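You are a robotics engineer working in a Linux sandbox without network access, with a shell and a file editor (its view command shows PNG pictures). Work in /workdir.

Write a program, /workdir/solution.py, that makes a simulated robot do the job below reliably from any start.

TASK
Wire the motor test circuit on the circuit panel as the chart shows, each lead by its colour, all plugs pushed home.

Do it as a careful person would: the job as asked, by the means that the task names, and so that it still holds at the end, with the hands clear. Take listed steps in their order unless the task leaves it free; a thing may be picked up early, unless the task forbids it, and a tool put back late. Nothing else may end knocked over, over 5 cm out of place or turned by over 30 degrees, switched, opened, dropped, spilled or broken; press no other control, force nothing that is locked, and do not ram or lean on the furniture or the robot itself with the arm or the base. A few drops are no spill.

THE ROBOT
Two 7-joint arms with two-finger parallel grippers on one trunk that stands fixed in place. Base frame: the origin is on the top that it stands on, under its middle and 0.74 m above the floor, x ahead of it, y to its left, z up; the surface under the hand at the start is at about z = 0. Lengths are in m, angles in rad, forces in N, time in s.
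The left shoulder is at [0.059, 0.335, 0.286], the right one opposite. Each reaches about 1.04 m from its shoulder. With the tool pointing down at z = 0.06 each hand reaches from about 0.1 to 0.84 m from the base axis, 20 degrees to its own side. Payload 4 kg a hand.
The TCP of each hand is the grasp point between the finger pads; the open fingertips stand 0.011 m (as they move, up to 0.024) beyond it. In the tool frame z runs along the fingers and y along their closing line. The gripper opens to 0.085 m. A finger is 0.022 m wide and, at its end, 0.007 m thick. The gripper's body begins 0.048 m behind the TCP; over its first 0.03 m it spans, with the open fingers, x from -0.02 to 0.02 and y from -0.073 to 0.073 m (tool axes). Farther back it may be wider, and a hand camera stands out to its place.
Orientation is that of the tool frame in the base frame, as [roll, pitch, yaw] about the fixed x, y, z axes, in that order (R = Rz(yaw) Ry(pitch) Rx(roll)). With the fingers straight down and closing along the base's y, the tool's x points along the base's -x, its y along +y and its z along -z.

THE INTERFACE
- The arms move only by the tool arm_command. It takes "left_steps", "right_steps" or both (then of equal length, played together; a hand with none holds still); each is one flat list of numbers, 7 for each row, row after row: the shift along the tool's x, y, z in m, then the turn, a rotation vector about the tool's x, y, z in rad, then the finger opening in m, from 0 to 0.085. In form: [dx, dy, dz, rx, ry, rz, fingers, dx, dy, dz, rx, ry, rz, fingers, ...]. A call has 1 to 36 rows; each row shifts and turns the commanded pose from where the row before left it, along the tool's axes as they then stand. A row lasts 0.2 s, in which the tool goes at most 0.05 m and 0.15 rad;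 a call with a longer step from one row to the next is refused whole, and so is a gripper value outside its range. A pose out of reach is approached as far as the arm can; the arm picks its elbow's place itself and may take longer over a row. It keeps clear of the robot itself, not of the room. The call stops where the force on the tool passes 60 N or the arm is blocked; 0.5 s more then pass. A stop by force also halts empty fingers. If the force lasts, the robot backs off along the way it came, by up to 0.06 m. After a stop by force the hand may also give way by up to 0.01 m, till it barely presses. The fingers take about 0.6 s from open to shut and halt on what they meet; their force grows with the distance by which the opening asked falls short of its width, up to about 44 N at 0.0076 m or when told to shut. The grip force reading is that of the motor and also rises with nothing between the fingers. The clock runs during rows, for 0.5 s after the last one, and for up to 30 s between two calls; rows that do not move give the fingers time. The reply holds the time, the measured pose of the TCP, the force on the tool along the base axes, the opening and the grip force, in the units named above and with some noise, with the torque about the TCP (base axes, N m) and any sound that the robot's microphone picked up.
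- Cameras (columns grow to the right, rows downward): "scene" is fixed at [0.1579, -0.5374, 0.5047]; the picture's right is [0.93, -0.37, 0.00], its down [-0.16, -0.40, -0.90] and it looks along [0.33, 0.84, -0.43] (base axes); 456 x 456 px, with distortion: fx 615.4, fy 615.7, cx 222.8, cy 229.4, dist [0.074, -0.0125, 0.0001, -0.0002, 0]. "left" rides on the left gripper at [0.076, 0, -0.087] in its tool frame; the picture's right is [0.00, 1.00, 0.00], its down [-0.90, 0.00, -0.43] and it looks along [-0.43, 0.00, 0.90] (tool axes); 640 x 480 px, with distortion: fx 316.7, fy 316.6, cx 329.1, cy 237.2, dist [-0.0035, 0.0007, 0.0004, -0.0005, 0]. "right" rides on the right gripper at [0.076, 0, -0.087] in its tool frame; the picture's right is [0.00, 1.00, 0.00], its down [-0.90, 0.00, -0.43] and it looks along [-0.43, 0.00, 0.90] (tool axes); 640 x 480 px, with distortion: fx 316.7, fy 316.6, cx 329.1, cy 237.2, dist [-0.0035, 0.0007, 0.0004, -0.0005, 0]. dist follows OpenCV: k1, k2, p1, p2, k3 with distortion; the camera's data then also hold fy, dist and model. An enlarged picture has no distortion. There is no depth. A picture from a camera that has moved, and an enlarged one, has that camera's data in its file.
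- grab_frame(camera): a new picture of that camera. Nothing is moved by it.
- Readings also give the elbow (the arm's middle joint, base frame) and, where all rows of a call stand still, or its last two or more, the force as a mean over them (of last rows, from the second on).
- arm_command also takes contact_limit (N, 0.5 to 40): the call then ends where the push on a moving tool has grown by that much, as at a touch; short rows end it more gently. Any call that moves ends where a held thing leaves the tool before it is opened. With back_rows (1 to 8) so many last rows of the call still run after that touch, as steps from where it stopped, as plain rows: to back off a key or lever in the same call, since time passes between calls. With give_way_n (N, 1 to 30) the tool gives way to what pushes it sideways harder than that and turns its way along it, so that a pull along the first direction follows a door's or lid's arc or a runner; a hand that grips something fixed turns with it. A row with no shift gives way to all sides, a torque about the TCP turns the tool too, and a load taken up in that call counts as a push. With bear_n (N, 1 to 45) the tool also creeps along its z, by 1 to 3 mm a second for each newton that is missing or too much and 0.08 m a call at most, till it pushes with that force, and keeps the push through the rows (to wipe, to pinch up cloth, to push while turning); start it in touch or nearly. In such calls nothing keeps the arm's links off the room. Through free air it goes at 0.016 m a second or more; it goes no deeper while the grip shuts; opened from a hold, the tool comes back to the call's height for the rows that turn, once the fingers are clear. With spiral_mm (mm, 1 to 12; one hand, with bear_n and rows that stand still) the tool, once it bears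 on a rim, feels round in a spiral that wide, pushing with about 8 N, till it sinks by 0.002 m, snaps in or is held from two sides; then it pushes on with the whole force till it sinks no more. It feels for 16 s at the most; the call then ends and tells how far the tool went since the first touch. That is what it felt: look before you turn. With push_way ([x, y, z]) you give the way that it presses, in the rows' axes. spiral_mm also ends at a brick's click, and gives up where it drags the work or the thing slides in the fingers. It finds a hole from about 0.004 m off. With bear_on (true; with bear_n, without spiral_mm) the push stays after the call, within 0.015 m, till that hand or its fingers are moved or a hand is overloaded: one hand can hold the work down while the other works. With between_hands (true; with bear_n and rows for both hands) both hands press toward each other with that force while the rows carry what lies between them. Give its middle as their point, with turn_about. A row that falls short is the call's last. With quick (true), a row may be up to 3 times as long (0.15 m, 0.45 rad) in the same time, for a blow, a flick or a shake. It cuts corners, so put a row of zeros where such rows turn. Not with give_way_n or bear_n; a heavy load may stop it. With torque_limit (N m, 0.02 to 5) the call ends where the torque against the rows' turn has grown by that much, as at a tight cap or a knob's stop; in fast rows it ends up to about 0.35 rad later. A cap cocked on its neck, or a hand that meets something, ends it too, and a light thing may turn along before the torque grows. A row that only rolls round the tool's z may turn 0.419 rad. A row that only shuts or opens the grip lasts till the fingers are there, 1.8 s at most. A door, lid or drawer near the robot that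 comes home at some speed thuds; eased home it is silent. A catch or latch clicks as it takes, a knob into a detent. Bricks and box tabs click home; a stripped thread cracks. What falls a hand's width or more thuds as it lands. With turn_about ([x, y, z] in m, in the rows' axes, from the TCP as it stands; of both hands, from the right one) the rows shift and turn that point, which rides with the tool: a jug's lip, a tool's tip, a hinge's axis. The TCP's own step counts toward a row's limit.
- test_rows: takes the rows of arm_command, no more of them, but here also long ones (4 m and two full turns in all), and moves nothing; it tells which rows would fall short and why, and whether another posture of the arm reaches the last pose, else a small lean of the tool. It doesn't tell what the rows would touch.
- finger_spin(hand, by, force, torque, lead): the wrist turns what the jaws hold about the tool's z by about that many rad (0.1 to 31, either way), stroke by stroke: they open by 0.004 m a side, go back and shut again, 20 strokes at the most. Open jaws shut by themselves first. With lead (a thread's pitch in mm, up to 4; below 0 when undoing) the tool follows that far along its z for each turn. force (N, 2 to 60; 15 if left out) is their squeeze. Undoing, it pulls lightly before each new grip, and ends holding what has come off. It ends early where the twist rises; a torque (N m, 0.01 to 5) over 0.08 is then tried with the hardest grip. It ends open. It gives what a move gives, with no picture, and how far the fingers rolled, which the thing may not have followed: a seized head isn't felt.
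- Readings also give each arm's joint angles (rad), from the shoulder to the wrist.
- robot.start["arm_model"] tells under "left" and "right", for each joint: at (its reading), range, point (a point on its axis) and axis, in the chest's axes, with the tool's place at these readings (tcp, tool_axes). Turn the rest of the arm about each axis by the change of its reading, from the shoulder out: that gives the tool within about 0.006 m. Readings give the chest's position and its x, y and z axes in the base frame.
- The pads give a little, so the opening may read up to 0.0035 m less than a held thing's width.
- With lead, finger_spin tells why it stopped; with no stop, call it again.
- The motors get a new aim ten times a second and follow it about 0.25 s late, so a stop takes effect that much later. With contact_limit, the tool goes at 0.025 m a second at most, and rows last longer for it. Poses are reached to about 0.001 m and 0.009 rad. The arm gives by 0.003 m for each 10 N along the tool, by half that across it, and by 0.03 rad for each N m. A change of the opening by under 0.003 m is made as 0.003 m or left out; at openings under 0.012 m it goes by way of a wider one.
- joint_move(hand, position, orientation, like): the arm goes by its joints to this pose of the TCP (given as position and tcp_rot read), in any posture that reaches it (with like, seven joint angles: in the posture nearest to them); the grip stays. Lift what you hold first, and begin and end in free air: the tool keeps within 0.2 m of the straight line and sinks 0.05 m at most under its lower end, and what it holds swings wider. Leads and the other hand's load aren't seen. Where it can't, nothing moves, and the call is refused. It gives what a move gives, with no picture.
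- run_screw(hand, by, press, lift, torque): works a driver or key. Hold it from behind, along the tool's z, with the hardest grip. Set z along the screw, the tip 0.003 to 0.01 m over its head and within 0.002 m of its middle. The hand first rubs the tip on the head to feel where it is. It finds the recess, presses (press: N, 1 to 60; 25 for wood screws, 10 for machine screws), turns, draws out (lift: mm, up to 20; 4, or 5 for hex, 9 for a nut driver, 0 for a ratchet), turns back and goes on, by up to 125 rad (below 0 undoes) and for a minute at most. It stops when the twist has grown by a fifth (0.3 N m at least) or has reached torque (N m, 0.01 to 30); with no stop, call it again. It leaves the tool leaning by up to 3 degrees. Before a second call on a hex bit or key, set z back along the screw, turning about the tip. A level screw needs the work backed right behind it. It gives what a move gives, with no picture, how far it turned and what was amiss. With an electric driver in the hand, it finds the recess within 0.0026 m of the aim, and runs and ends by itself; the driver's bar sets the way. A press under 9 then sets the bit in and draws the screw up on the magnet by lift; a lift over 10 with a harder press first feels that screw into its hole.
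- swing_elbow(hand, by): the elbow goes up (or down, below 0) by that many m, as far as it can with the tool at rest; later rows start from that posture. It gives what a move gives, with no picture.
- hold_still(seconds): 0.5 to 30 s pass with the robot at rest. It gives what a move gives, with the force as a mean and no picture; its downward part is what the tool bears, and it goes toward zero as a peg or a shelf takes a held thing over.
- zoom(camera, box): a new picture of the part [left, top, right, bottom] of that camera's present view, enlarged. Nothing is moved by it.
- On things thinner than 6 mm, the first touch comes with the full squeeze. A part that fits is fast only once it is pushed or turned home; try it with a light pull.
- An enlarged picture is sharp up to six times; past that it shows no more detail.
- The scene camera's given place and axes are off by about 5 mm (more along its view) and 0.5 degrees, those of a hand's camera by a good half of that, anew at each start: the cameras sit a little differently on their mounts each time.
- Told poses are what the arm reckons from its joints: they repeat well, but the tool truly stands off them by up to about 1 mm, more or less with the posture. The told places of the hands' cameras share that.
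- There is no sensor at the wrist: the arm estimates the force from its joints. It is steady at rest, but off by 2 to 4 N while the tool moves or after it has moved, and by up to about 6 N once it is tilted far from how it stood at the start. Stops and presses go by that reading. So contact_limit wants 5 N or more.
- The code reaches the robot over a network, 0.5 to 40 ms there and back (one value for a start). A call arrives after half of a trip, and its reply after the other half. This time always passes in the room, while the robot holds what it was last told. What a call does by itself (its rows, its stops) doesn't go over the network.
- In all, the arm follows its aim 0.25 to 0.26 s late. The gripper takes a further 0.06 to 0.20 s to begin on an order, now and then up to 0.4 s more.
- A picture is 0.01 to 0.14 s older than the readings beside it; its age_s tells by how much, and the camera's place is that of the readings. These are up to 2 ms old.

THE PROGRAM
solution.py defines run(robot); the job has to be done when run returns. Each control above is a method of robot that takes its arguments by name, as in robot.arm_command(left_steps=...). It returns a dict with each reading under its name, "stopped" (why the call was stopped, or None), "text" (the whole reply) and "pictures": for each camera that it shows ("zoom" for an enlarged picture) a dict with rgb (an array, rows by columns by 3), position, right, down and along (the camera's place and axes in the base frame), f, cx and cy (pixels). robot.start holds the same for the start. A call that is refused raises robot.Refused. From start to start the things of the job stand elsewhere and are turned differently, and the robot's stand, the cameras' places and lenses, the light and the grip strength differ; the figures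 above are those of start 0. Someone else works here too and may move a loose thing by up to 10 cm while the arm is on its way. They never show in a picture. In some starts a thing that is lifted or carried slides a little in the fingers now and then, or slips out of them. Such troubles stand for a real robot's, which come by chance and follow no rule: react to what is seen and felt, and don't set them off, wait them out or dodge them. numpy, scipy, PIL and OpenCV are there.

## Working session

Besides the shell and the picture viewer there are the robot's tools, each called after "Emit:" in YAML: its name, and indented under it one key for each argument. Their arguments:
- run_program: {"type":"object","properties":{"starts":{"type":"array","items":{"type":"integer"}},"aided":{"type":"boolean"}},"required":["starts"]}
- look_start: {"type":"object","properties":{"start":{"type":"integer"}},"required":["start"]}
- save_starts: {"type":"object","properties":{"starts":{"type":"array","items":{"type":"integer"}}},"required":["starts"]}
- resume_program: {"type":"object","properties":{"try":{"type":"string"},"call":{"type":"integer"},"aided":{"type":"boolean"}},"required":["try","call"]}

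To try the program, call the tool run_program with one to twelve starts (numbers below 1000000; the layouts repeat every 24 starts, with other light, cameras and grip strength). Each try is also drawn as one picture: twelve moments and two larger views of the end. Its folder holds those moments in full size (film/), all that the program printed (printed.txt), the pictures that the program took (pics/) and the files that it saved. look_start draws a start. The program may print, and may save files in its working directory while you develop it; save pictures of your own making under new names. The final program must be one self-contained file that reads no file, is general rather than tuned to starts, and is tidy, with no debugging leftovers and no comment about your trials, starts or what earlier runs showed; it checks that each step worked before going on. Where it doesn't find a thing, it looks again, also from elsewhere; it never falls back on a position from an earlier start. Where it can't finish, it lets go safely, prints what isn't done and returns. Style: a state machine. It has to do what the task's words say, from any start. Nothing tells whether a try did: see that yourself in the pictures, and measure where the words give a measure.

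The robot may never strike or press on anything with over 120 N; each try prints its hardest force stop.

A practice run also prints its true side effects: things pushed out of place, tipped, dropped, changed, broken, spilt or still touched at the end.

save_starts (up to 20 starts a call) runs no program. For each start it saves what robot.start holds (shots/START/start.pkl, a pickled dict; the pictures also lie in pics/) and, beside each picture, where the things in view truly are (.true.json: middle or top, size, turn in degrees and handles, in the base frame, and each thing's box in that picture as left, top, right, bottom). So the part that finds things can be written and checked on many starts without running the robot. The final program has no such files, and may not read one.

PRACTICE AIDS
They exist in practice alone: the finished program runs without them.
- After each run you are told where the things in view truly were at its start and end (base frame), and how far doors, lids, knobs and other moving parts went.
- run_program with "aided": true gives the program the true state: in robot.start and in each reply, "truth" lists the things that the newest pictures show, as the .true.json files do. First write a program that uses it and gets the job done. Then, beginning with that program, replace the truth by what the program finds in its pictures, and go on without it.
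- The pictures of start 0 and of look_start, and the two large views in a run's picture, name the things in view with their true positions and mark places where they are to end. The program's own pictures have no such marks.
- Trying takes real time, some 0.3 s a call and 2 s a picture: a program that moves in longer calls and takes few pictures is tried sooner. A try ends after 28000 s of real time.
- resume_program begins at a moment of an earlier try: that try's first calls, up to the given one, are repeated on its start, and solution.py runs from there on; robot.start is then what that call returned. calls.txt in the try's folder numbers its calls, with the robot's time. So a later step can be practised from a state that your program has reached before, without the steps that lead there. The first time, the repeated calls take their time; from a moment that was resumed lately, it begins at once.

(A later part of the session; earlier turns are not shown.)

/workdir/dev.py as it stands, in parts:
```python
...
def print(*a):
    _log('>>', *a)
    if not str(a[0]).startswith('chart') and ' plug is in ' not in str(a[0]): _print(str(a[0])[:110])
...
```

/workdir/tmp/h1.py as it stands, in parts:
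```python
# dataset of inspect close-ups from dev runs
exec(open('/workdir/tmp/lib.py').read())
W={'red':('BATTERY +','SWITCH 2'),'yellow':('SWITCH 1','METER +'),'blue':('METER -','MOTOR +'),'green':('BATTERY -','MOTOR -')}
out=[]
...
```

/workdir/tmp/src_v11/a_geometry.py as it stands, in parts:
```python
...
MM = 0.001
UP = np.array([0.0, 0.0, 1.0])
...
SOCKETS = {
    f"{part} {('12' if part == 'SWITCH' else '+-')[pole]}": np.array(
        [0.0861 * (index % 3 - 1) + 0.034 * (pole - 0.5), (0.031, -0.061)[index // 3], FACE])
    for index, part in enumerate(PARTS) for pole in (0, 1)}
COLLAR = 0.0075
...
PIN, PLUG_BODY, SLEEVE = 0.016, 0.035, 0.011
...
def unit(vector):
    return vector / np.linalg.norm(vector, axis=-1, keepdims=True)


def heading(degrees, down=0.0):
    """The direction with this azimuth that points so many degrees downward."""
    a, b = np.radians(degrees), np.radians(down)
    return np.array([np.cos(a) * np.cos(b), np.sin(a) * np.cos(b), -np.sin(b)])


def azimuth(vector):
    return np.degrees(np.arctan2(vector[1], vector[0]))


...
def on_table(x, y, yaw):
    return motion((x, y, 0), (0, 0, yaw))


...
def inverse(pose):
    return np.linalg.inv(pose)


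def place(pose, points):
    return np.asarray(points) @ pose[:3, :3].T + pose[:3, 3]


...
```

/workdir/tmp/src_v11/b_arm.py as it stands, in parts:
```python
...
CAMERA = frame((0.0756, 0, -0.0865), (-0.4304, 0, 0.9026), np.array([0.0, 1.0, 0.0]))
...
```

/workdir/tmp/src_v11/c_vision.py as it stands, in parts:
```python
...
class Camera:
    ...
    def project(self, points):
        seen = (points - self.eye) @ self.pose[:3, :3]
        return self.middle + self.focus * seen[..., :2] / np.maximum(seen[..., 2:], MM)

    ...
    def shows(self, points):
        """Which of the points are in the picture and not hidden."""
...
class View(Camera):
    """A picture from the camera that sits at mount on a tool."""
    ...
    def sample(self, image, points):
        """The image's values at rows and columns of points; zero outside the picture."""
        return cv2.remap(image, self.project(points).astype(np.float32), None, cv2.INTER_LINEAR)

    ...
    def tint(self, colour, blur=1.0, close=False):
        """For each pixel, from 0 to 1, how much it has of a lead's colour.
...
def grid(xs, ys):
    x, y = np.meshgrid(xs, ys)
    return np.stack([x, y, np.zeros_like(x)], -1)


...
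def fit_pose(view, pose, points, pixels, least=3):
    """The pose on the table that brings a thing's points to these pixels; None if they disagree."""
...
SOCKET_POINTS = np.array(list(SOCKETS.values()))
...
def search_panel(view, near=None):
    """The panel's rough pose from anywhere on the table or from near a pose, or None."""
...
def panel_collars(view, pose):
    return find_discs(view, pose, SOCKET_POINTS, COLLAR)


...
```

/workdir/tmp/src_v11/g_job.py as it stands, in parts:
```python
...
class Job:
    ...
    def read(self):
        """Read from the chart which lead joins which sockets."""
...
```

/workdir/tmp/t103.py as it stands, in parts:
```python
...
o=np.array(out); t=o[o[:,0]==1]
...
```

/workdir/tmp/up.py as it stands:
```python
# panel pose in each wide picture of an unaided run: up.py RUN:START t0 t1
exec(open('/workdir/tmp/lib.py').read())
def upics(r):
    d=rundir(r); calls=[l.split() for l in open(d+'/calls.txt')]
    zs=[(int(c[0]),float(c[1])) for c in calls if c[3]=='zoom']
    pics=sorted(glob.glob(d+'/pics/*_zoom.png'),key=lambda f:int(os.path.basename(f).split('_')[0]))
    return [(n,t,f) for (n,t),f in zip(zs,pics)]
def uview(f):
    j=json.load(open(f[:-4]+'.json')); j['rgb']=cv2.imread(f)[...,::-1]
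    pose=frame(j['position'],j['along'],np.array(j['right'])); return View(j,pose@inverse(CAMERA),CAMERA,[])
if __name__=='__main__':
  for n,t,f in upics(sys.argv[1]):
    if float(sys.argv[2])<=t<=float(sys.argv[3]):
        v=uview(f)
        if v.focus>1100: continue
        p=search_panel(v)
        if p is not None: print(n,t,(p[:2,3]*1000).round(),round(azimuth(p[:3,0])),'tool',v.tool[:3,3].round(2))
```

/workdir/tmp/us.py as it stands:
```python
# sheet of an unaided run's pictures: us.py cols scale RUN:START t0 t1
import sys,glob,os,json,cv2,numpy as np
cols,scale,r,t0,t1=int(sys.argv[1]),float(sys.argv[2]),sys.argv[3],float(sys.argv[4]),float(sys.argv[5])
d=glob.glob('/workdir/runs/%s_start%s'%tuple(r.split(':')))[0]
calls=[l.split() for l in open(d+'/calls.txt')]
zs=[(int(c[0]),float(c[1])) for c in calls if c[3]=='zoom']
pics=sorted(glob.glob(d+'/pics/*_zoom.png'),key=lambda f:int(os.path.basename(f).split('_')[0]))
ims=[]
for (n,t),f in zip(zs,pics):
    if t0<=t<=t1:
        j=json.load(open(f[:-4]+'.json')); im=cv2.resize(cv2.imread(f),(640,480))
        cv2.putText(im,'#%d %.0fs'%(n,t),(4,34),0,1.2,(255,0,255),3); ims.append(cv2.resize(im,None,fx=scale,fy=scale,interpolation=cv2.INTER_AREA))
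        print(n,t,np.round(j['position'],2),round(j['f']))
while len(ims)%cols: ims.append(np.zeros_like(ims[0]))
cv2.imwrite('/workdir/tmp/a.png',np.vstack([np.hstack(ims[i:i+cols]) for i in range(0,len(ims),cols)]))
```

```bash
cd /workdir; export OMP_NUM_THREADS=1 OPENBLAS_NUM_THREADS=1; cat > tmp/h2.py <<'E'
exec(open('/workdir/tmp/lib.py').read())
D=pickle.load(open('tmp/H1.pkl','rb'))+pickle.load(open('tmp/H2.pkl','rb'))
def mk(o): return View(o['pic'],o['pose']@inverse(CAMERA),CAMERA,o['screens'])
def rect(o,step=0.1):
    v=mk(o); s=place(o['panel'],SOCKETS[o['name']]); to=unit((v.eye-s)*(1,1,0)); side=np.cross(UP,to)
    sight=unit(v.eye-s); up=np.cross(sight,side)
    g=grid(np.arange(-11,11,step)*MM,np.arange(26,-10,-step)*MM)
    im=v.sample(v.rgb,s+g[...,:1]*side+g[...,1:2]*up)
    im=np.ascontiguousarray(np.clip(im*1.3,0,255).astype(np.uint8)[...,::-1])
    for a in range(-90,91,15):
        for r,c in ((5.5,(255,0,255)),(7.5,(255,255,0))):
            p=r*MM*(np.cos(np.radians(a))*to+np.sin(np.radians(a))*side)
            cv2.circle(im,(int((p@side/MM+11)/step),int((26-p@up/MM)/step)),1,c,-1)
    cv2.putText(im,'%s %s'%(o['r'][1:],o['z']),(2,14),0,0.5,(255,0,255),2); cv2.putText(im,'%.0f'%np.degrees(np.arcsin(sight[2])),(2,32),0,0.5,(255,0,255),2)
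    return im
if __name__=='__main__':
    hi=[o for o in D if o['z'] and o['z']>0.0505]; lo=[o for o in D if o['z']==0.05]
    ims=[rect(o) for o in hi[:16]+lo[::41][:16]]
    cv2.imwrite('tmp/a.png',np.vstack([np.hstack(ims[i:i+8]) for i in range(0,32,8)]))
E
python tmp/h2.py
```

```text
(no output)
```

View /workdir/tmp/a.png

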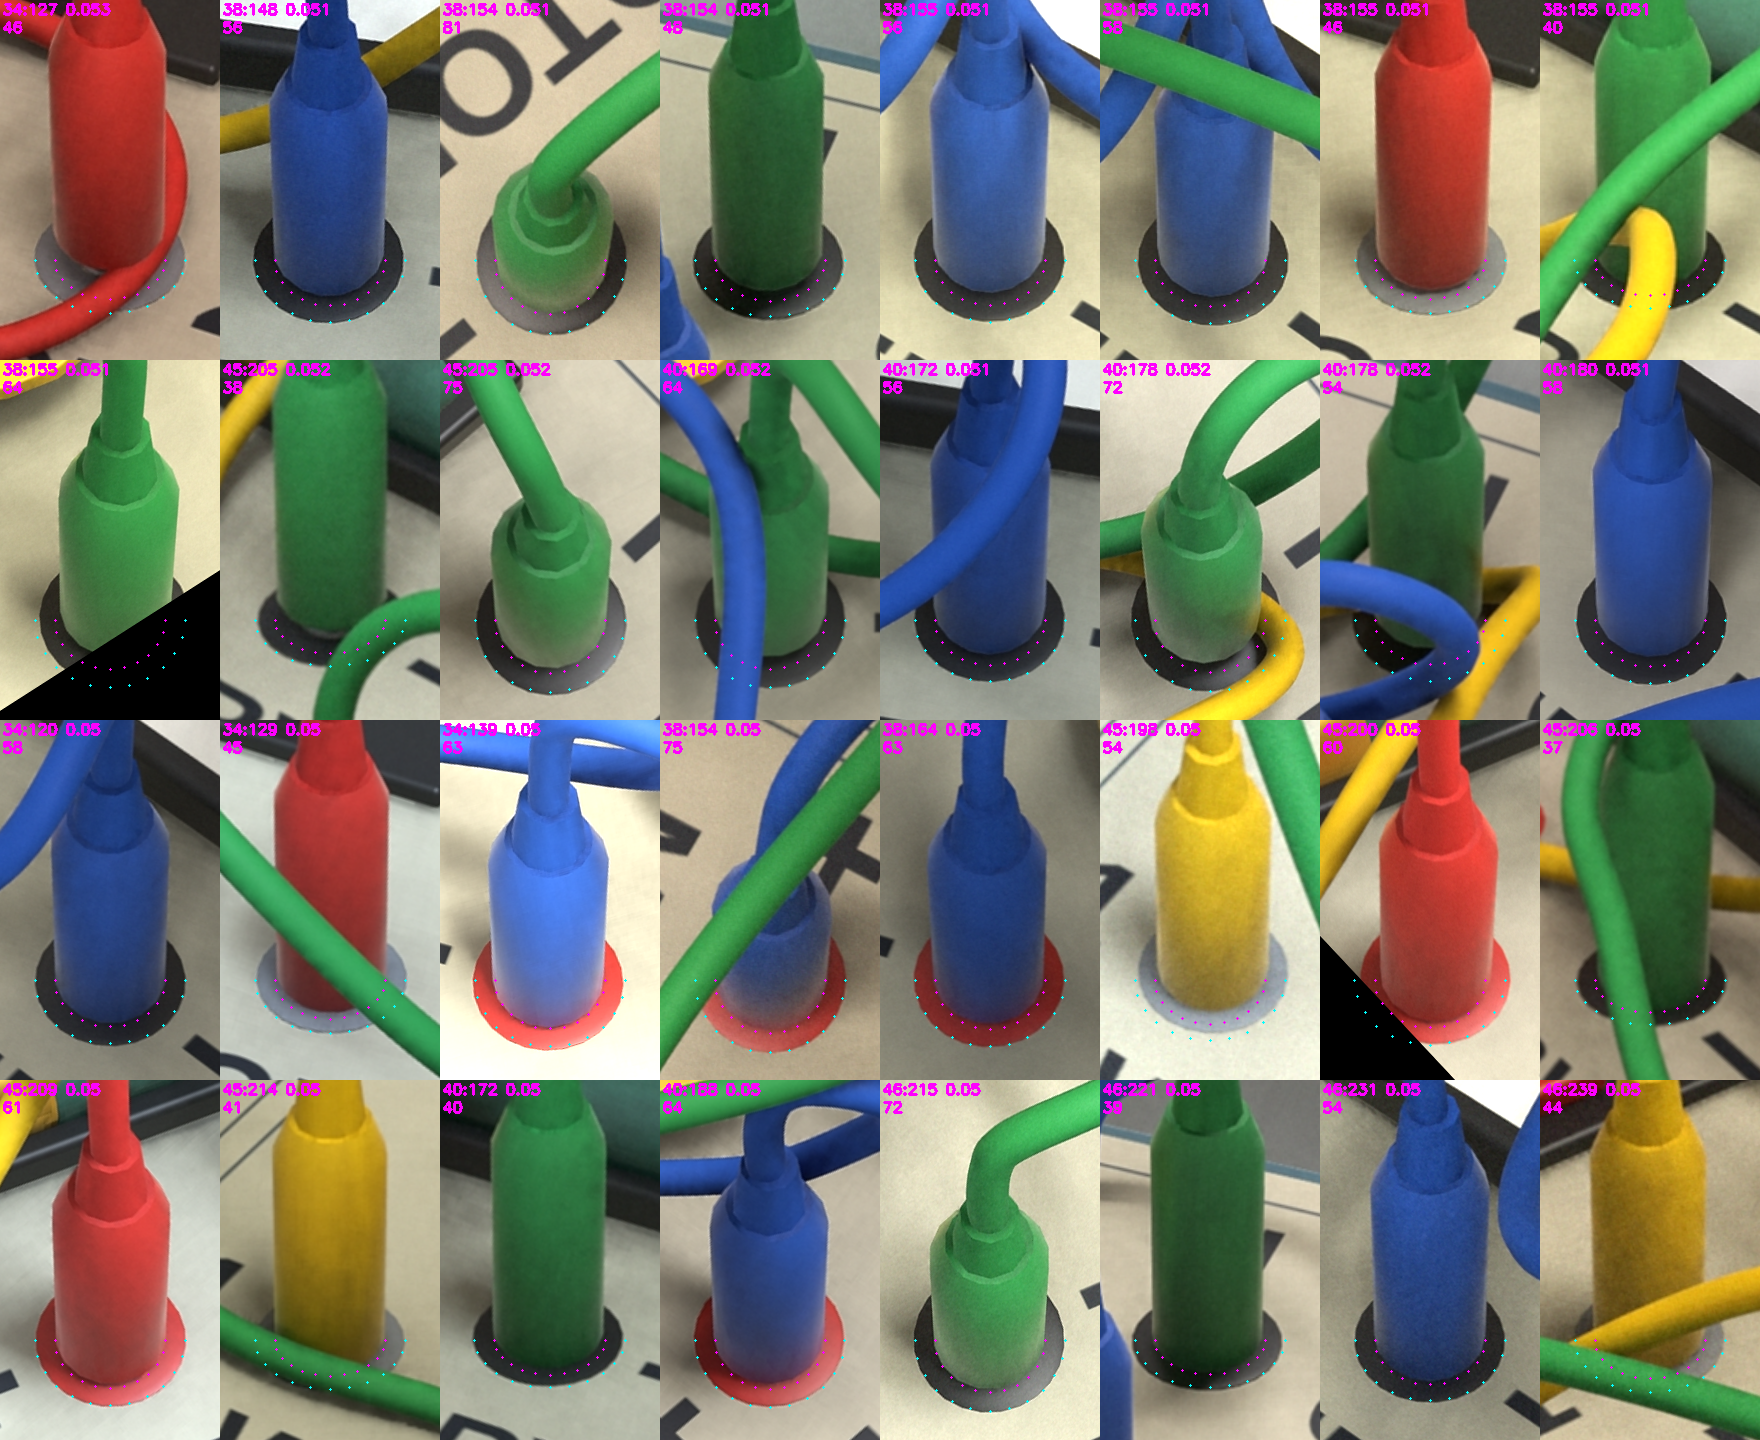

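```bash
cd /workdir; export OMP_NUM_THREADS=1 OPENBLAS_NUM_THREADS=1; cat > tmp/h3.py <<'E'
exec(open('/workdir/tmp/h2.py').read().split("if __name__")[0])
def rim_height(view, colour, socket, dbg=False):
    toward = azimuth(view.eye - socket)
    shade = np.log(cv2.GaussianBlur(view.rgb, (0, 0), 1.3) + 8)
    arc = np.array([heading(toward + a) for a in range(-84, 85, 4)])
    shifts = grid(*[np.arange(-2, 2.05, 0.1) * MM] * 2).reshape(-1, 1, 3)
    inner, outer = (view.sample(shade, socket + shifts + (COLLAR + s) * arc).min(-1) for s in (-0.35 * MM, 0.35 * MM))
    fits = np.tanh((outer - inner) / 0.3).mean(1)
    c = fits.max(); middle = socket + shifts[fits.argmax(), 0]
    arc = arc[5:-5]
    heights, aside = grid(np.arange(-0.6, 9, 0.1) * MM, np.arange(-0.6, 0.7, 0.2) * MM).reshape(-1, 3).T[:2, :, None, None]
    rim = middle + SLEEVE / 2 * arc + heights * UP + aside * heading(toward + 90)
    above, below = rim + 0.5 * MM * UP, rim - 0.5 * MM * UP
    step = view.sample(shade, below) - view.sample(shade, above)
    mean = np.median(step, axis=1, keepdims=True)
    size = np.linalg.norm(mean, axis=-1)
    own = view.sample(view.tint(colour, close=True), rim + MM * UP)
    scores = (np.minimum((step * mean).sum(-1) / (size + 1e-6), 1.3 * size) * own).mean(1)
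    best = scores.argmax()
    agree = (((step[best] * mean[best]).sum(-1) / (size[best] ** 2 + 1e-9) > 0.4) * (own[best] > 0.5)).mean()
    return heights[best].item(), scores[best], agree, c
if __name__=='__main__':
    R=[]
    for i,o in enumerate(D):
        v=mk(o); s=place(o['panel'],SOCKETS[o['name']])
        h,sc,ag,c=rim_height(v,o['colour'],s); el=np.degrees(np.arcsin(unit(v.eye-s)[2]))
        R.append((i,np.nan if o['z'] is None else (o['z']-0.05)*1e3,h*1e3,sc,ag,c,el,list(SOCKETS).index(o['name'])))
    R=np.array(R); np.save('tmp/R.npy',R)
    import matplotlib; matplotlib.use('Agg'); import matplotlib.pyplot as P
E
python - <<'E'
s=open('/workdir/tmp/h3.py').read().replace("    import matplotlib; matplotlib.use('Agg'); import matplotlib.pyplot as P\n","")
open('/workdir/tmp/h3.py','w').write(s)
E
time python tmp/h3.py; python - <<'E'
import numpy as np
np.set_printoptions(precision=2,suppress=True,linewidth=200)
R=np.load('/workdir/tmp/R.npy')
print(R[R[:,1]>0.5])
L=R[R[:,1]==0]
for k in np.unique(L[:,7]):
    M=L[L[:,7]==k]; print(k,len(M),'h',np.percentile(M[:,2],[2,10,50,90,98]),'sc',np.percentile(M[:,3],[10,50,90]),'ag',np.percentile(M[:,4],[10,50,90]),'c',np.percentile(M[:,5],[10,50,90]))
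print(np.percentile(L[:,6],[0,10,25,50,75,90,100]))
E
```

```text
[[ 34.     3.     3.7    0.21   0.73   0.36  45.58   3.  ]
 [ 98.     1.     1.8    0.69   0.94   0.99  56.05   9.  ]
 [131.     1.     5.2    0.     0.     0.89  80.59  11.  ]
 [135.     1.     2.1    0.62   0.79   0.95  48.37  11.  ]
 [137.     1.     2.3    0.55   0.76   0.99  55.83   9.  ]
 [144.     1.     2.1    0.51   0.73   0.98  57.92   9.  ]
 [147.     1.    -0.6    0.17   0.55   0.57  45.65   3.  ]
 [150.     1.     1.7    0.15   0.55   0.75  40.1    1.  ]
 [151.     1.     6.1    0.04   0.42   0.3   64.26  11.  ]
 [294.     2.     2.5    0.21   0.85   0.72  38.03   1.  ]
 [302.     2.     3.1    0.02   0.     0.86  74.75   1.  ]
 [422.     2.     3.2    0.26   0.39   0.8   64.46  11.  ]
 [434.     1.     1.9    0.65   0.97   0.99  55.74   9.  ]
 [455.     2.     2.2    0.15   0.     0.48  72.29  11.  ]
 [457.     2.     5.9    0.05   0.36   0.42  54.42  11.  ]
 [460.     1.     2.     0.63   0.94   1.    57.99   9.  ]
 [497.     1.    -0.6    0.29   0.85   0.3   44.64   2.  ]]
0.0 81 h [-0.3   0.1   0.4   0.6   5.84] sc [0.3  0.53 0.62] ag [0.64 0.85 0.91] c [0.7  0.97 0.98]
1.0 81 h [-0.14  0.2   0.6   1.3   7.46] sc [0.14 0.27 0.34] ag [0.52 0.82 1.  ] c [0.67 0.97 0.99]
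2.0 81 h [-0.6  -0.6   0.8   6.5   8.84] sc [0.04 0.19 0.67] ag [0.45 0.85 1.  ] c [0.38 0.51 0.6 ]
3.0 81 h [-0.6  -0.6  -0.2   3.8   7.58] sc [0.04 0.09 0.81] ag [0.45 0.85 1.  ] c [0.38 0.52 0.61]
8.0 84 h [0.4  0.8  1.   1.57 7.45] sc [0.1  0.28 0.39] ag [0.52 0.7  0.82] c [0.62 0.94 0.99]
9.0 82 h [-0.3  -0.    0.9   1.2   5.75] sc [0.1  0.34 0.51] ag [0.45 0.82 1.  ] c [0.63 0.96 0.99]
10.0 103 h [0.2  1.02 6.5  8.9  8.9 ] sc [0.02 0.04 0.17] ag [0.28 0.7  0.88] c [0.58 0.92 0.98]
11.0 78 h [-0.6  -0.23  0.95  2.6   7.24] sc [0.03 0.22 0.39] ag [0.32 0.67 0.88] c [0.34 0.94 0.98]
[32.16 38.82 43.2  50.09 58.57 63.91 78.2 ]
real	0m32.339s
user	0m29.184s
sys	0m3.567s
```

```bash
cd /workdir; export OMP_NUM_THREADS=1 OPENBLAS_NUM_THREADS=1; cat > tmp/h3.py <<'E'
exec(open('/workdir/tmp/h2.py').read().split("if __name__")[0])
def edge_strength(view, shade, arcs, across):
    """For each arc, how much the colour changes across it, in the same way all along it."""
    steps = view.sample(shade, arcs + across) - view.sample(shade, arcs - across)
    steps = (steps * unit(np.median(steps, axis=1, keepdims=True) + 1e-6)).sum(-1)
    return np.sort(steps, axis=1)[:, arcs.shape[1] // 5:arcs.shape[1] // 2].mean(1)
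def rim_height(view, colour, socket, dbg=False):
    toward = azimuth(view.eye - socket)
    shade = np.log(cv2.GaussianBlur(view.rgb, (0, 0), 1.1) + 8)
    arc = np.array([heading(toward + a) for a in range(-84, 85, 4)])
    middles = socket + grid(*[np.arange(-1.5, 1.55, 0.1) * MM] * 2).reshape(-1, 1, 3)
    fits = edge_strength(view, shade, middles + COLLAR * arc, 0.3 * MM * arc)
    c = fits.max(); middle = middles[fits.argmax()]
    arc = arc[6:-6]
    heights, aside = grid(np.arange(-0.3, 9, 0.1) * MM, np.arange(-0.6, 0.7, 0.2) * MM).reshape(-1, 3).T[:2, :, None, None]
    rims = middle + SLEEVE / 2 * arc + heights * UP + aside * heading(toward + 90)
    scores = edge_strength(view, shade, rims, 0.3 * MM * arc)
    best = scores.argmax()
    own = np.median(view.sample(view.tint(colour, close=True), rims[best][None] + 3 * MM * UP))
    return heights[best].item(), scores[best], own, c
if __name__=='__main__':
    R=[]
    for i,o in enumerate(D):
        v=mk(o); s=place(o['panel'],SOCKETS[o['name']])
        h,sc,ag,c=rim_height(v,o['colour'],s); el=np.degrees(np.arcsin(unit(v.eye-s)[2]))
        R.append((i,np.nan if o['z'] is None else (o['z']-0.05)*1e3,h*1e3,sc,ag,c,el,list(SOCKETS).index(o['name'])))
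    R=np.array(R); np.save('tmp/R.npy',R)
    np.set_printoptions(precision=2)
    print(R[R[:,1]>0.5])
    L=R[R[:,1]==0]
    for k in np.unique(L[:,7]):
        M=L[L[:,7]==k]; print(k,len(M),'h',np.percentile(M[:,2],[2,10,50,90,98]),'sc',np.percentile(M[:,3],[10,25,50,90]),'own',np.percentile(M[:,4],[10,50]),'c',np.percentile(M[:,5],[10,25,50,90]))
E
time python tmp/h3.py
```

```text
[[ 34.     3.     4.3    0.18   1.     0.31  45.58   3.  ]
 [ 98.     1.     1.9    0.71   1.     1.39  56.05   9.  ]
 [131.     1.     5.4    0.19   0.06   0.8   80.59  11.  ]
 [135.     1.     2.1    0.63   1.     0.98  48.37  11.  ]
 [137.     1.     2.2    0.74   1.     1.37  55.83   9.  ]
 [144.     1.     2.2    0.72   0.99   1.33  57.92   9.  ]
 [147.     1.     0.9    0.66   0.98   0.38  45.65   3.  ]
 [150.     1.     1.5    0.12   0.74   0.67  40.1    1.  ]
 [151.     1.    -0.3    0.     0.     0.    64.26  11.  ]
 [294.     2.     1.7    0.12   1.     0.66  38.03   1.  ]
 [302.     2.     3.1    0.46   0.15   0.78  74.75   1.  ]
 [422.     2.     2.7    0.32   0.62   0.95  64.46  11.  ]
 [434.     1.     1.9    0.62   1.     1.44  55.74   9.  ]
 [455.     2.     2.8    1.36   0.27   0.72  72.29  11.  ]
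 [457.     2.     1.4    0.19   0.     0.08  54.42  11.  ]
 [460.     1.     2.     0.76   1.     1.59  57.99   9.  ]
 [497.     1.     1.5    0.34   1.     0.26  44.64   2.  ]]
0.0 81 h [-0.14  0.3   0.5   1.    5.92] sc [0.26 0.36 0.42 0.51] own [0.99 1.  ] c [0.41 0.75 0.82 0.94]
1.0 81 h [-0.3  -0.1   0.5   1.3   8.06] sc [0.11 0.2  0.22 0.34] own [0.51 1.  ] c [0.34 0.94 1.21 1.4 ]
2.0 81 h [-0.3  0.4  1.   2.1  4.8] sc [0.11 0.28 0.46 0.58] own [0.94 1.  ] c [0.1  0.21 0.34 0.4 ]
3.0 81 h [0.06 0.4  1.   1.5  3.84] sc [0.23 0.45 0.6  0.79] own [0.96 1.  ] c [0.08 0.24 0.34 0.41]
8.0 84 h [-0.2   0.    0.9   1.5   5.94] sc [0.23 0.34 0.38 0.47] own [0.87 0.98] c [0.29 0.65 0.85 1.07]
9.0 82 h [-0.3  -0.2   0.8   1.2   1.55] sc [0.19 0.26 0.36 0.6 ] own [0.78 1.  ] c [0.4  0.91 1.31 1.58]
10.0 103 h [0.   0.52 1.   1.66 6.56] sc [0.17 0.33 0.51 0.65] own [0.   0.01] c [0.2  0.52 0.74 1.01]
11.0 78 h [-0.3  -0.3   0.8   6.93  8.59] sc [0.02 0.15 0.28 0.51] own [0. 1.] c [0.   0.14 0.98 1.28]
real	0m25.556s
user	0m22.744s
sys	0m3.289s
```

```bash
cd /workdir; export OMP_NUM_THREADS=1 OPENBLAS_NUM_THREADS=1; cat > tmp/h4.py <<'E'
exec(open('/workdir/tmp/h2.py').read().split("if __name__")[0])
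R=np.load('tmp/R.npy'); i,z,h,sc,own,c,el,k=R.T
sel=np.flatnonzero(eval(sys.argv[1])); print(len(sel))
ims=[]
for j in sel[:40]:
    im=rect(D[j]); cv2.putText(im,'h%.1f s%.2f o%.1f c%.2f'%(h[j],sc[j],own[j],c[j]),(2,52),0,0.5,(0,255,255),2); ims.append(cv2.resize(im,None,fx=0.8,fy=0.8,interpolation=cv2.INTER_AREA))
while len(ims)%10: ims.append(ims[0]*0)
cv2.imwrite('tmp/a.png',np.vstack([np.hstack(ims[i:i+10]) for i in range(0,len(ims),10)]))
E
python tmp/h4.py "((z==0)&(h>1.6)&(sc>0.13))|((k==10)&(own<0.1)&(i%6==0))"
```

```text
51
```

View /workdir/tmp/a.png

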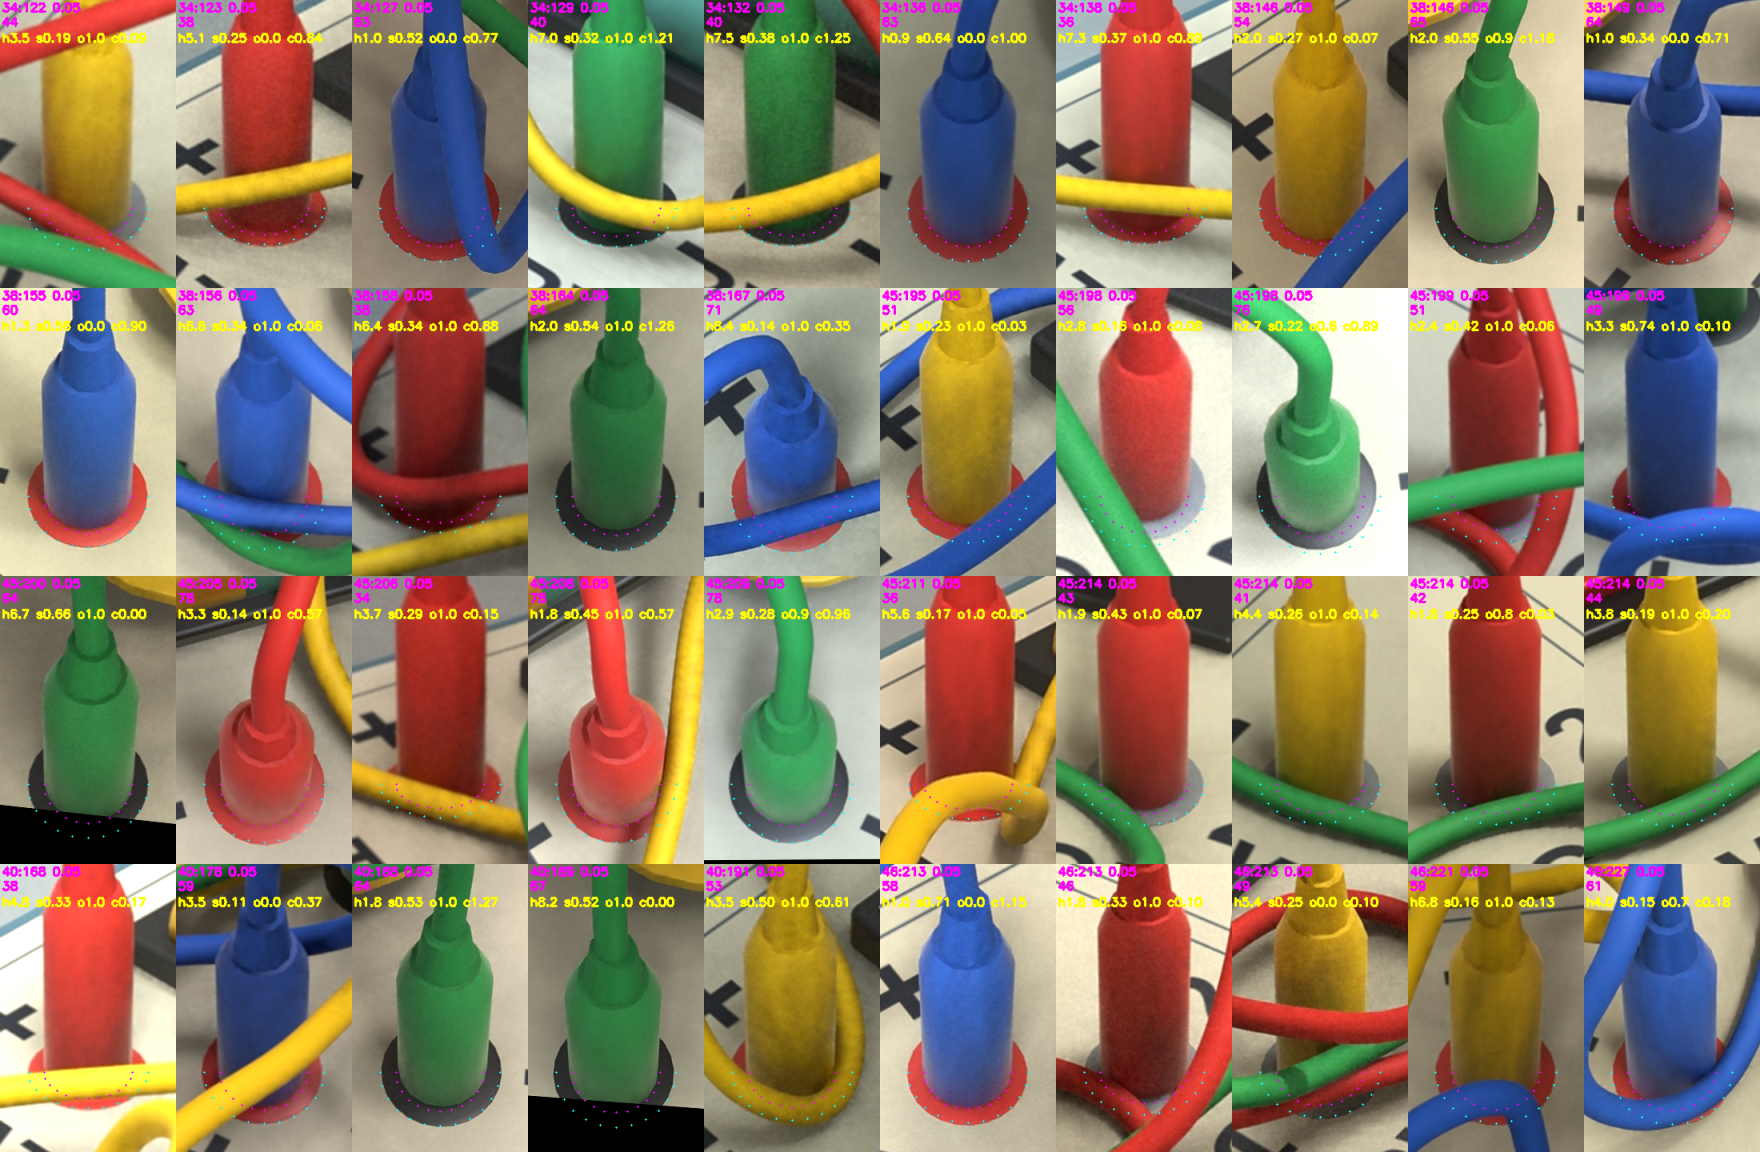

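```bash
cd /workdir; export OMP_NUM_THREADS=1 OPENBLAS_NUM_THREADS=1; cat > tmp/h3.py <<'E'
exec(open('/workdir/tmp/h2.py').read().split("if __name__")[0])
def edge_strength(view, shade, arcs, across):
    """For each arc, how much the colour changes across it, in the same way all along it."""
    steps = view.sample(shade, arcs + across) - view.sample(shade, arcs - across)
    steps = (steps * unit(np.median(steps, axis=1, keepdims=True) + 1e-6)).sum(-1)
    return np.sort(steps, axis=1)[:, arcs.shape[1] // 5:arcs.shape[1] // 2].mean(1)
RAD=float(sys.argv[1])*MM
def rim_height(view, colour, socket, dbg=False):
    toward = azimuth(view.eye - socket)
    shade = np.log(cv2.GaussianBlur(view.rgb, (0, 0), 1.1) + 8)
    arc = np.array([heading(toward + a) for a in range(-84, 85, 4)])
    if not view.shows(socket+(COLLAR+MM)*arc).all(): return np.nan,0,0,0
    middles = socket + grid(*[np.arange(-1.2, 1.25, 0.1) * MM] * 2).reshape(-1, 1, 3)
    fits = edge_strength(view, shade, middles + COLLAR * arc, 0.3 * MM * arc)
    c = fits.max(); middle = middles[fits.argmax()]
    arc = arc[6:-6]
    heights = np.arange(-0.5, 7, 0.1) * MM
    rims = middle + RAD * arc + heights[:,None,None] * UP
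    scores = np.max([edge_strength(view, shade, rims + aside * MM * heading(toward + 90), 0.3 * MM * arc) for aside in (-0.5,-0.25,0,0.25,0.5)],axis=0)
    peaks = np.flatnonzero((scores >= np.r_[np.inf,scores[:-1]]) & (scores >= np.r_[scores[1:],np.inf]) & (scores > 0.15))
    if not len(peaks): return np.nan,0,0,c
    best=peaks[0]
    own = np.median(view.sample(view.tint(colour, close=True), rims[best][None] + 10 * MM * UP))
    return heights[best].item(), scores[best], own, c
if __name__=='__main__':
    R=[]
    for i,o in enumerate(D):
        v=mk(o); s=place(o['panel'],SOCKETS[o['name']])
        h,sc,ag,c=rim_height(v,o['colour'],s); el=np.degrees(np.arcsin(unit(v.eye-s)[2]))
        R.append((i,np.nan if o['z'] is None else (o['z']-0.05)*1e3,h*1e3,sc,ag,c,el,list(SOCKETS).index(o['name'])))
    R=np.array(R); np.save('tmp/R.npy',R)
    np.set_printoptions(precision=2)
    print(R[R[:,1]>0.5])
    A=R[R[:,1]==0]; L=A[np.isfinite(A[:,2])&(A[:,5]>0.22)]
    for k in np.unique(L[:,7]):
        M=L[L[:,7]==k]; print(k,len(M),'/',(A[:,7]==k).sum(),'h',np.percentile(M[:,2],[2,10,50,90,98]),'sc',np.percentile(M[:,3],[10,25,50,90]),'own',np.percentile(M[:,4],[10,50]),'c',np.percentile(M[:,5],[10,25,50,90]))
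    for e in range(30,80,8):
        M=L[(L[:,6]>=e)&(L[:,6]<e+8)]; print(e,len(M),np.percentile(M[:,2],[2,10,50,90,98]))
E
time python tmp/h3.py 5.2
```

```text
[[ 34.     3.     3.9    0.23   1.     0.31  45.58   3.  ]
 [ 98.     1.     0.2    0.36   1.     1.39  56.05   9.  ]
 [131.     1.     0.2    0.17   0.28   0.8   80.59  11.  ]
 [135.     1.     0.3    0.25   1.     0.98  48.37  11.  ]
 [137.     1.     0.3    0.26   1.     1.37  55.83   9.  ]
 [144.     1.     0.4    0.2    1.     1.33  57.92   9.  ]
 [147.     1.     0.6    0.67   0.99   0.38  45.65   3.  ]
 [150.     1.      nan   0.     0.     0.67  40.1    1.  ]
 [151.     1.      nan   0.     0.     0.    64.26  11.  ]
 [294.     2.      nan   0.     0.     0.66  38.03   1.  ]
 [302.     2.     1.8    0.49   0.92   0.78  74.75   1.  ]
 [422.     2.     2.6    0.26   0.97   0.95  64.46  11.  ]
 [434.     1.     0.1    0.29   1.     1.44  55.74   9.  ]
 [455.     2.     1.6    1.28   0.59   0.72  72.29  11.  ]
 [457.     2.     1.1    0.22   0.     0.08  54.42  11.  ]
 [460.     1.     1.5    0.75   1.     1.59  57.99   9.  ]
 [497.     1.     0.1    0.33   1.     0.26  44.64   2.  ]]
0.0 71 / 81 h [-0.4 -0.2  0.2  0.3  0.4] sc [0.33 0.37 0.45 0.52] own [0.93 1.  ] c [0.72 0.78 0.83 0.95]
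1.0 65 / 81 h [-0.37 -0.16  0.3   0.4   0.67] sc [0.17 0.2  0.22 0.28] own [0.07 1.  ] c [0.9  1.08 1.25 1.43]
2.0 57 / 81 h [-0.1 -0.   0.6  0.7  0.7] sc [0.39 0.44 0.51 0.62] own [0.87 1.  ] c [0.28 0.32 0.36 0.41]
3.0 65 / 81 h [-0.2   0.08  0.6   0.76  0.87] sc [0.44 0.56 0.68 0.82] own [0.52 1.  ] c [0.24 0.3  0.36 0.42]
8.0 74 / 84 h [-0.4 -0.2  0.4  0.6  0.8] sc [0.26 0.32 0.39 0.49] own [1. 1.] c [0.61 0.69 0.9  1.07]
9.0 74 / 82 h [-0.4  -0.27  0.3   0.5   0.75] sc [0.18 0.24 0.37 0.6 ] own [1. 1.] c [0.81 0.97 1.35 1.59]
10.0 84 / 103 h [-0.4  -0.2   0.3   0.5   1.47] sc [0.28 0.38 0.52 0.65] own [0.85 1.  ] c [0.48 0.63 0.8  1.03]
11.0 45 / 78 h [-0.4  -0.16  0.3   0.96  1.21] sc [0.16 0.21 0.26 0.48] own [0.95 1.  ] c [0.92 1.   1.11 1.34]
30 51 [-0.   0.2  0.3  0.3  0.4]
38 152 [-0.4   0.1   0.55  0.7   0.9 ]
46 124 [-0.4 -0.2  0.3  0.6  0.8]
54 128 [-0.4  -0.3   0.3   0.53  0.85]
62 63 [-0.08 -0.    0.3   0.68  1.08]
70 17 [-0.2 -0.2  0.1  0.9  1.2]Traceback (most recent call last):
  File "/workdir/tmp/h3.py", line 38, in <module>
    M=L[(L[:,6]>=e)&(L[:,6]<e+8)]; print(e,len(M),np.percentile(M[:,2],[2,10,50,90,98]))
                                                  ~~~~~~~~~~~~~^^^^^^^^^^^^^^^^^^^^^^^^
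    return _quantile_unchecked(
        a, q, axis, out, overwrite_input, method, keepdims, weights)
    return _ureduce(a,
                    func=_quantile_ureduce_func,
    ...<5 lines>...
                    overwrite_input=overwrite_input,
                    method=method)
    r = func(a, **kwargs)
    result = _quantile(arr,
                       quantiles=q,
    ...<2 lines>...
                       out=out,
                       weights=wgt)
    slices_having_nans = np.isnan(arr[-1, ...])
                                  ~~~^^^^^^^^^
IndexError: index -1 is out of bounds for axis 0 with size 0

real	0m21.611s
user	0m19.887s
sys	0m2.079s
```

```bash
cd /workdir; export OMP_NUM_THREADS=1 OPENBLAS_NUM_THREADS=1; sed -i 's/& (scores > 0.15))/\& (scores > max(0.15,0.65*scores.max())))/; s/range(30,80,8)/range(30,78,8)/' tmp/h3.py; python tmp/h3.py 5.2 | tail -32 &
cat > tmp/h5.py <<'E'
import sys; sys.argv=['x','5.2']; __name__='m'
exec(open('/workdir/tmp/up.py').read().split("if __name__")[0]); exec(open('/workdir/tmp/h3.py').read().split("if __name__")[0].replace('-1.2, 1.25, 0.1','-3, 3.05, 0.1'))
W={'red':('BATTERY +','SWITCH 2'),'yellow':('SWITCH 1','METER +'),'blue':('METER -','MOTOR +'),'green':('BATTERY -','MOTOR -')}
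panel=on_table(0.247,-0.111,np.radians(-81))
for n,t,f in upics('048:335'):
    if t<800: continue
    v=uview(f)
    if v.focus<1400:
        p=search_panel(v,panel); 
        if p is not None:
            q=fit_pose(v,p,SOCKET_POINTS,panel_collars(v,p),2); panel=p if q is None else q
        continue
    name=min(SOCKETS,key=lambda k:np.linalg.norm(v.project(place(panel,SOCKETS[k])+0.0095*UP)-(320,240)))
    col=[c for c in W if name in W[c]]
    if col: print(n,name,np.round(np.array(rim_height(v,col[0],place(panel,SOCKETS[name])))*(1000,1,1,1),2),end='; ')
E
python tmp/h5.py > tmp/o1.txt; wait; cat tmp/o1.txt
```

```text
[[ 34.     3.     3.9    0.23   1.     0.31  45.58   3.  ]
 [ 98.     1.     1.4    0.7    1.     1.39  56.05   9.  ]
 [131.     1.     0.2    0.17   0.28   0.8   80.59  11.  ]
 [135.     1.     1.7    0.64   1.     0.98  48.37  11.  ]
 [137.     1.     1.7    0.75   1.     1.37  55.83   9.  ]
 [144.     1.     1.7    0.71   1.     1.33  57.92   9.  ]
 [147.     1.     0.6    0.67   0.99   0.38  45.65   3.  ]
 [150.     1.      nan   0.     0.     0.67  40.1    1.  ]
 [151.     1.      nan   0.     0.     0.    64.26  11.  ]
 [294.     2.      nan   0.     0.     0.66  38.03   1.  ]
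 [302.     2.     1.8    0.49   0.92   0.78  74.75   1.  ]
 [422.     2.     2.6    0.26   0.97   0.95  64.46  11.  ]
 [434.     1.     1.4    0.62   1.     1.44  55.74   9.  ]
 [455.     2.     1.6    1.28   0.59   0.72  72.29  11.  ]
 [457.     2.     1.1    0.22   0.     0.08  54.42  11.  ]
 [460.     1.     1.5    0.75   1.     1.59  57.99   9.  ]
 [497.     1.     0.1    0.33   1.     0.26  44.64   2.  ]]
0.0 71 / 81 h [-0.4 -0.2  0.2  0.3  1.6] sc [0.33 0.37 0.45 0.52] own [0.93 1.  ] c [0.72 0.78 0.83 0.95]
1.0 60 / 81 h [-0.38 -0.11  0.25  0.4   0.7 ] sc [0.2  0.21 0.22 0.3 ] own [0. 1.] c [0.89 1.17 1.27 1.44]
2.0 57 / 81 h [-0.1 -0.   0.6  0.7  0.7] sc [0.39 0.44 0.51 0.62] own [0.87 1.  ] c [0.28 0.32 0.36 0.41]
3.0 65 / 81 h [-0.2   0.08  0.6   0.76  0.87] sc [0.44 0.56 0.68 0.82] own [0.52 1.  ] c [0.24 0.3  0.36 0.42]
8.0 74 / 84 h [-0.4  -0.07  0.4   0.7   0.95] sc [0.28 0.36 0.4  0.5 ] own [1. 1.] c [0.61 0.69 0.9  1.07]
9.0 72 / 82 h [-0.4  -0.1   0.3   0.5   0.76] sc [0.18 0.32 0.39 0.6 ] own [1. 1.] c [0.8  0.97 1.37 1.59]
10.0 84 / 103 h [-0.2  -0.    0.3   0.6   1.47] sc [0.29 0.4  0.52 0.65] own [0.85 1.  ] c [0.48 0.63 0.8  1.03]
11.0 42 / 78 h [-0.4  -0.19  0.4   1.09  1.22] sc [0.18 0.23 0.27 0.49] own [0.96 1.  ] c [0.94 1.01 1.14 1.36]
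30 51 [0.1 0.2 0.3 0.3 2.4]
38 151 [-0.2  0.2  0.6  0.7  1.1]
46 122 [-0.4 -0.2  0.3  0.6  0.8]
54 123 [-0.4  -0.3   0.3   0.6   0.96]
62 61 [-0.08 -0.    0.3   0.8   1.18]
70 17 [-0.2 -0.2  0.1  0.9  1.2]Traceback (most recent call last):
  File "/workdir/tmp/h5.py", line 2, in <module>
    exec(open('/workdir/tmp/up.py').read().split("if __name__")[0]); exec(open('/workdir/tmp/h3.py').read().split("if __name__")[0].replace('-1.2, 1.25, 0.1','-3, 3.05, 0.1'))
                                                                     ~~~~^^^^^^^^^^^^^^^^^^^^^^^^^^^^^^^^^^^^^^^^^^^^^^^^^^^^^^^^^^^^^^^^^^^^^^^^^^^^^^^^^^^^^^^^^^^^^^^^^^^^^^
  File "<string>", line 1
    exec(open('/workdir/tmp/h2.py').read().split("
                                                 ^
SyntaxError: unterminated string literal (detected at line 1)
```

```bash
cd /workdir; export OMP_NUM_THREADS=1 OPENBLAS_NUM_THREADS=1; python tmp/us.py 7 0.4 048:328 540 795 | awk '{printf "%s ", $0}' | sed 's/  */ /g'
```

```text
295 559.5 [0.4 0.4 0.36] 422 296 559.5 [0.27 0.26 0.28] 359 298 564.2 [0.22 0.52 0.18] 1083 305 581.0 [0.26 0.36 0.32] 1369 306 581.0 [0.39 0.55 0.23] 983 314 593.2 [0.17 0.2 0.21] 382 316 596.7 [0.17 0.2 0.21] 979 317 596.7 [0.17 0.43 0.24] 1873 320 600.6 [0.17 0.43 0.24] 1890 321 600.6 [0.17 0.2 0.14] 1220 335 630.1 [0.29 0.58 0.45] 1014 336 631.0 [0.29 0.58 0.45] 315 337 631.8 [0.29 0.58 0.45] 498 338 631.8 [0.27 0.26 0.28] 360 341 640.2 [0.26 0.42 0.19] 1039 348 652.8 [0.35 0.47 0.46] 491 349 652.8 [0.27 0.26 0.28] 360 353 668.3 [0.32 0.29 0.17] 1106 355 670.2 [0.27 0.3 0.19] 997 364 686.5 [0.24 0.47 0.44] 945 365 686.8 [0.24 0.47 0.44] 490 366 686.8 [0.27 0.26 0.28] 360 368 692.3 [0.27 0.54 0.1 ] 1265 370 694.2 [0.32 0.52 0.12] 1158 378 706.7 [0.28 0.5 0.14] 1265 384 713.6 [0.29 0.59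 0.45] 1092 385 713.7 [0.29 0.59 0.45] 506 386 713.8 [0.27 0.28 0.28] 349 390 733.9 [-0.05 0.33 0.41] 794 391 734.0 [-0.05 0.33 0.41] 513 392 734.0 [0.24 0.02 0.33] 513 397 750.7 [0.18 0.58 0.45] 1083 398 750.9 [0.18 0.58 0.45] 582 399 750.9 [0.16 0.26 0.28] 561 401 754.9 [0.27 0.54 0.1 ] 1535 408 766.0 [0.26 0.54 0.1 ] 1535 414 775.8 [0.35 0.48 0.45] 854 415 775.8 [0.35 0.48 0.45] 494 416 775.9 [0.27 0.27 0.28] 359 418 780.8 [0.22 0.54 0.1 ] 1519 420 782.7 [0.27 0.54 0.12] 1341 427 792.7 [0.35 0.48 0.45] 853 428 792.9 [0.35 0.48 0.45] 495 429 792.9 [0.27 0.27 0.28] 359 
```

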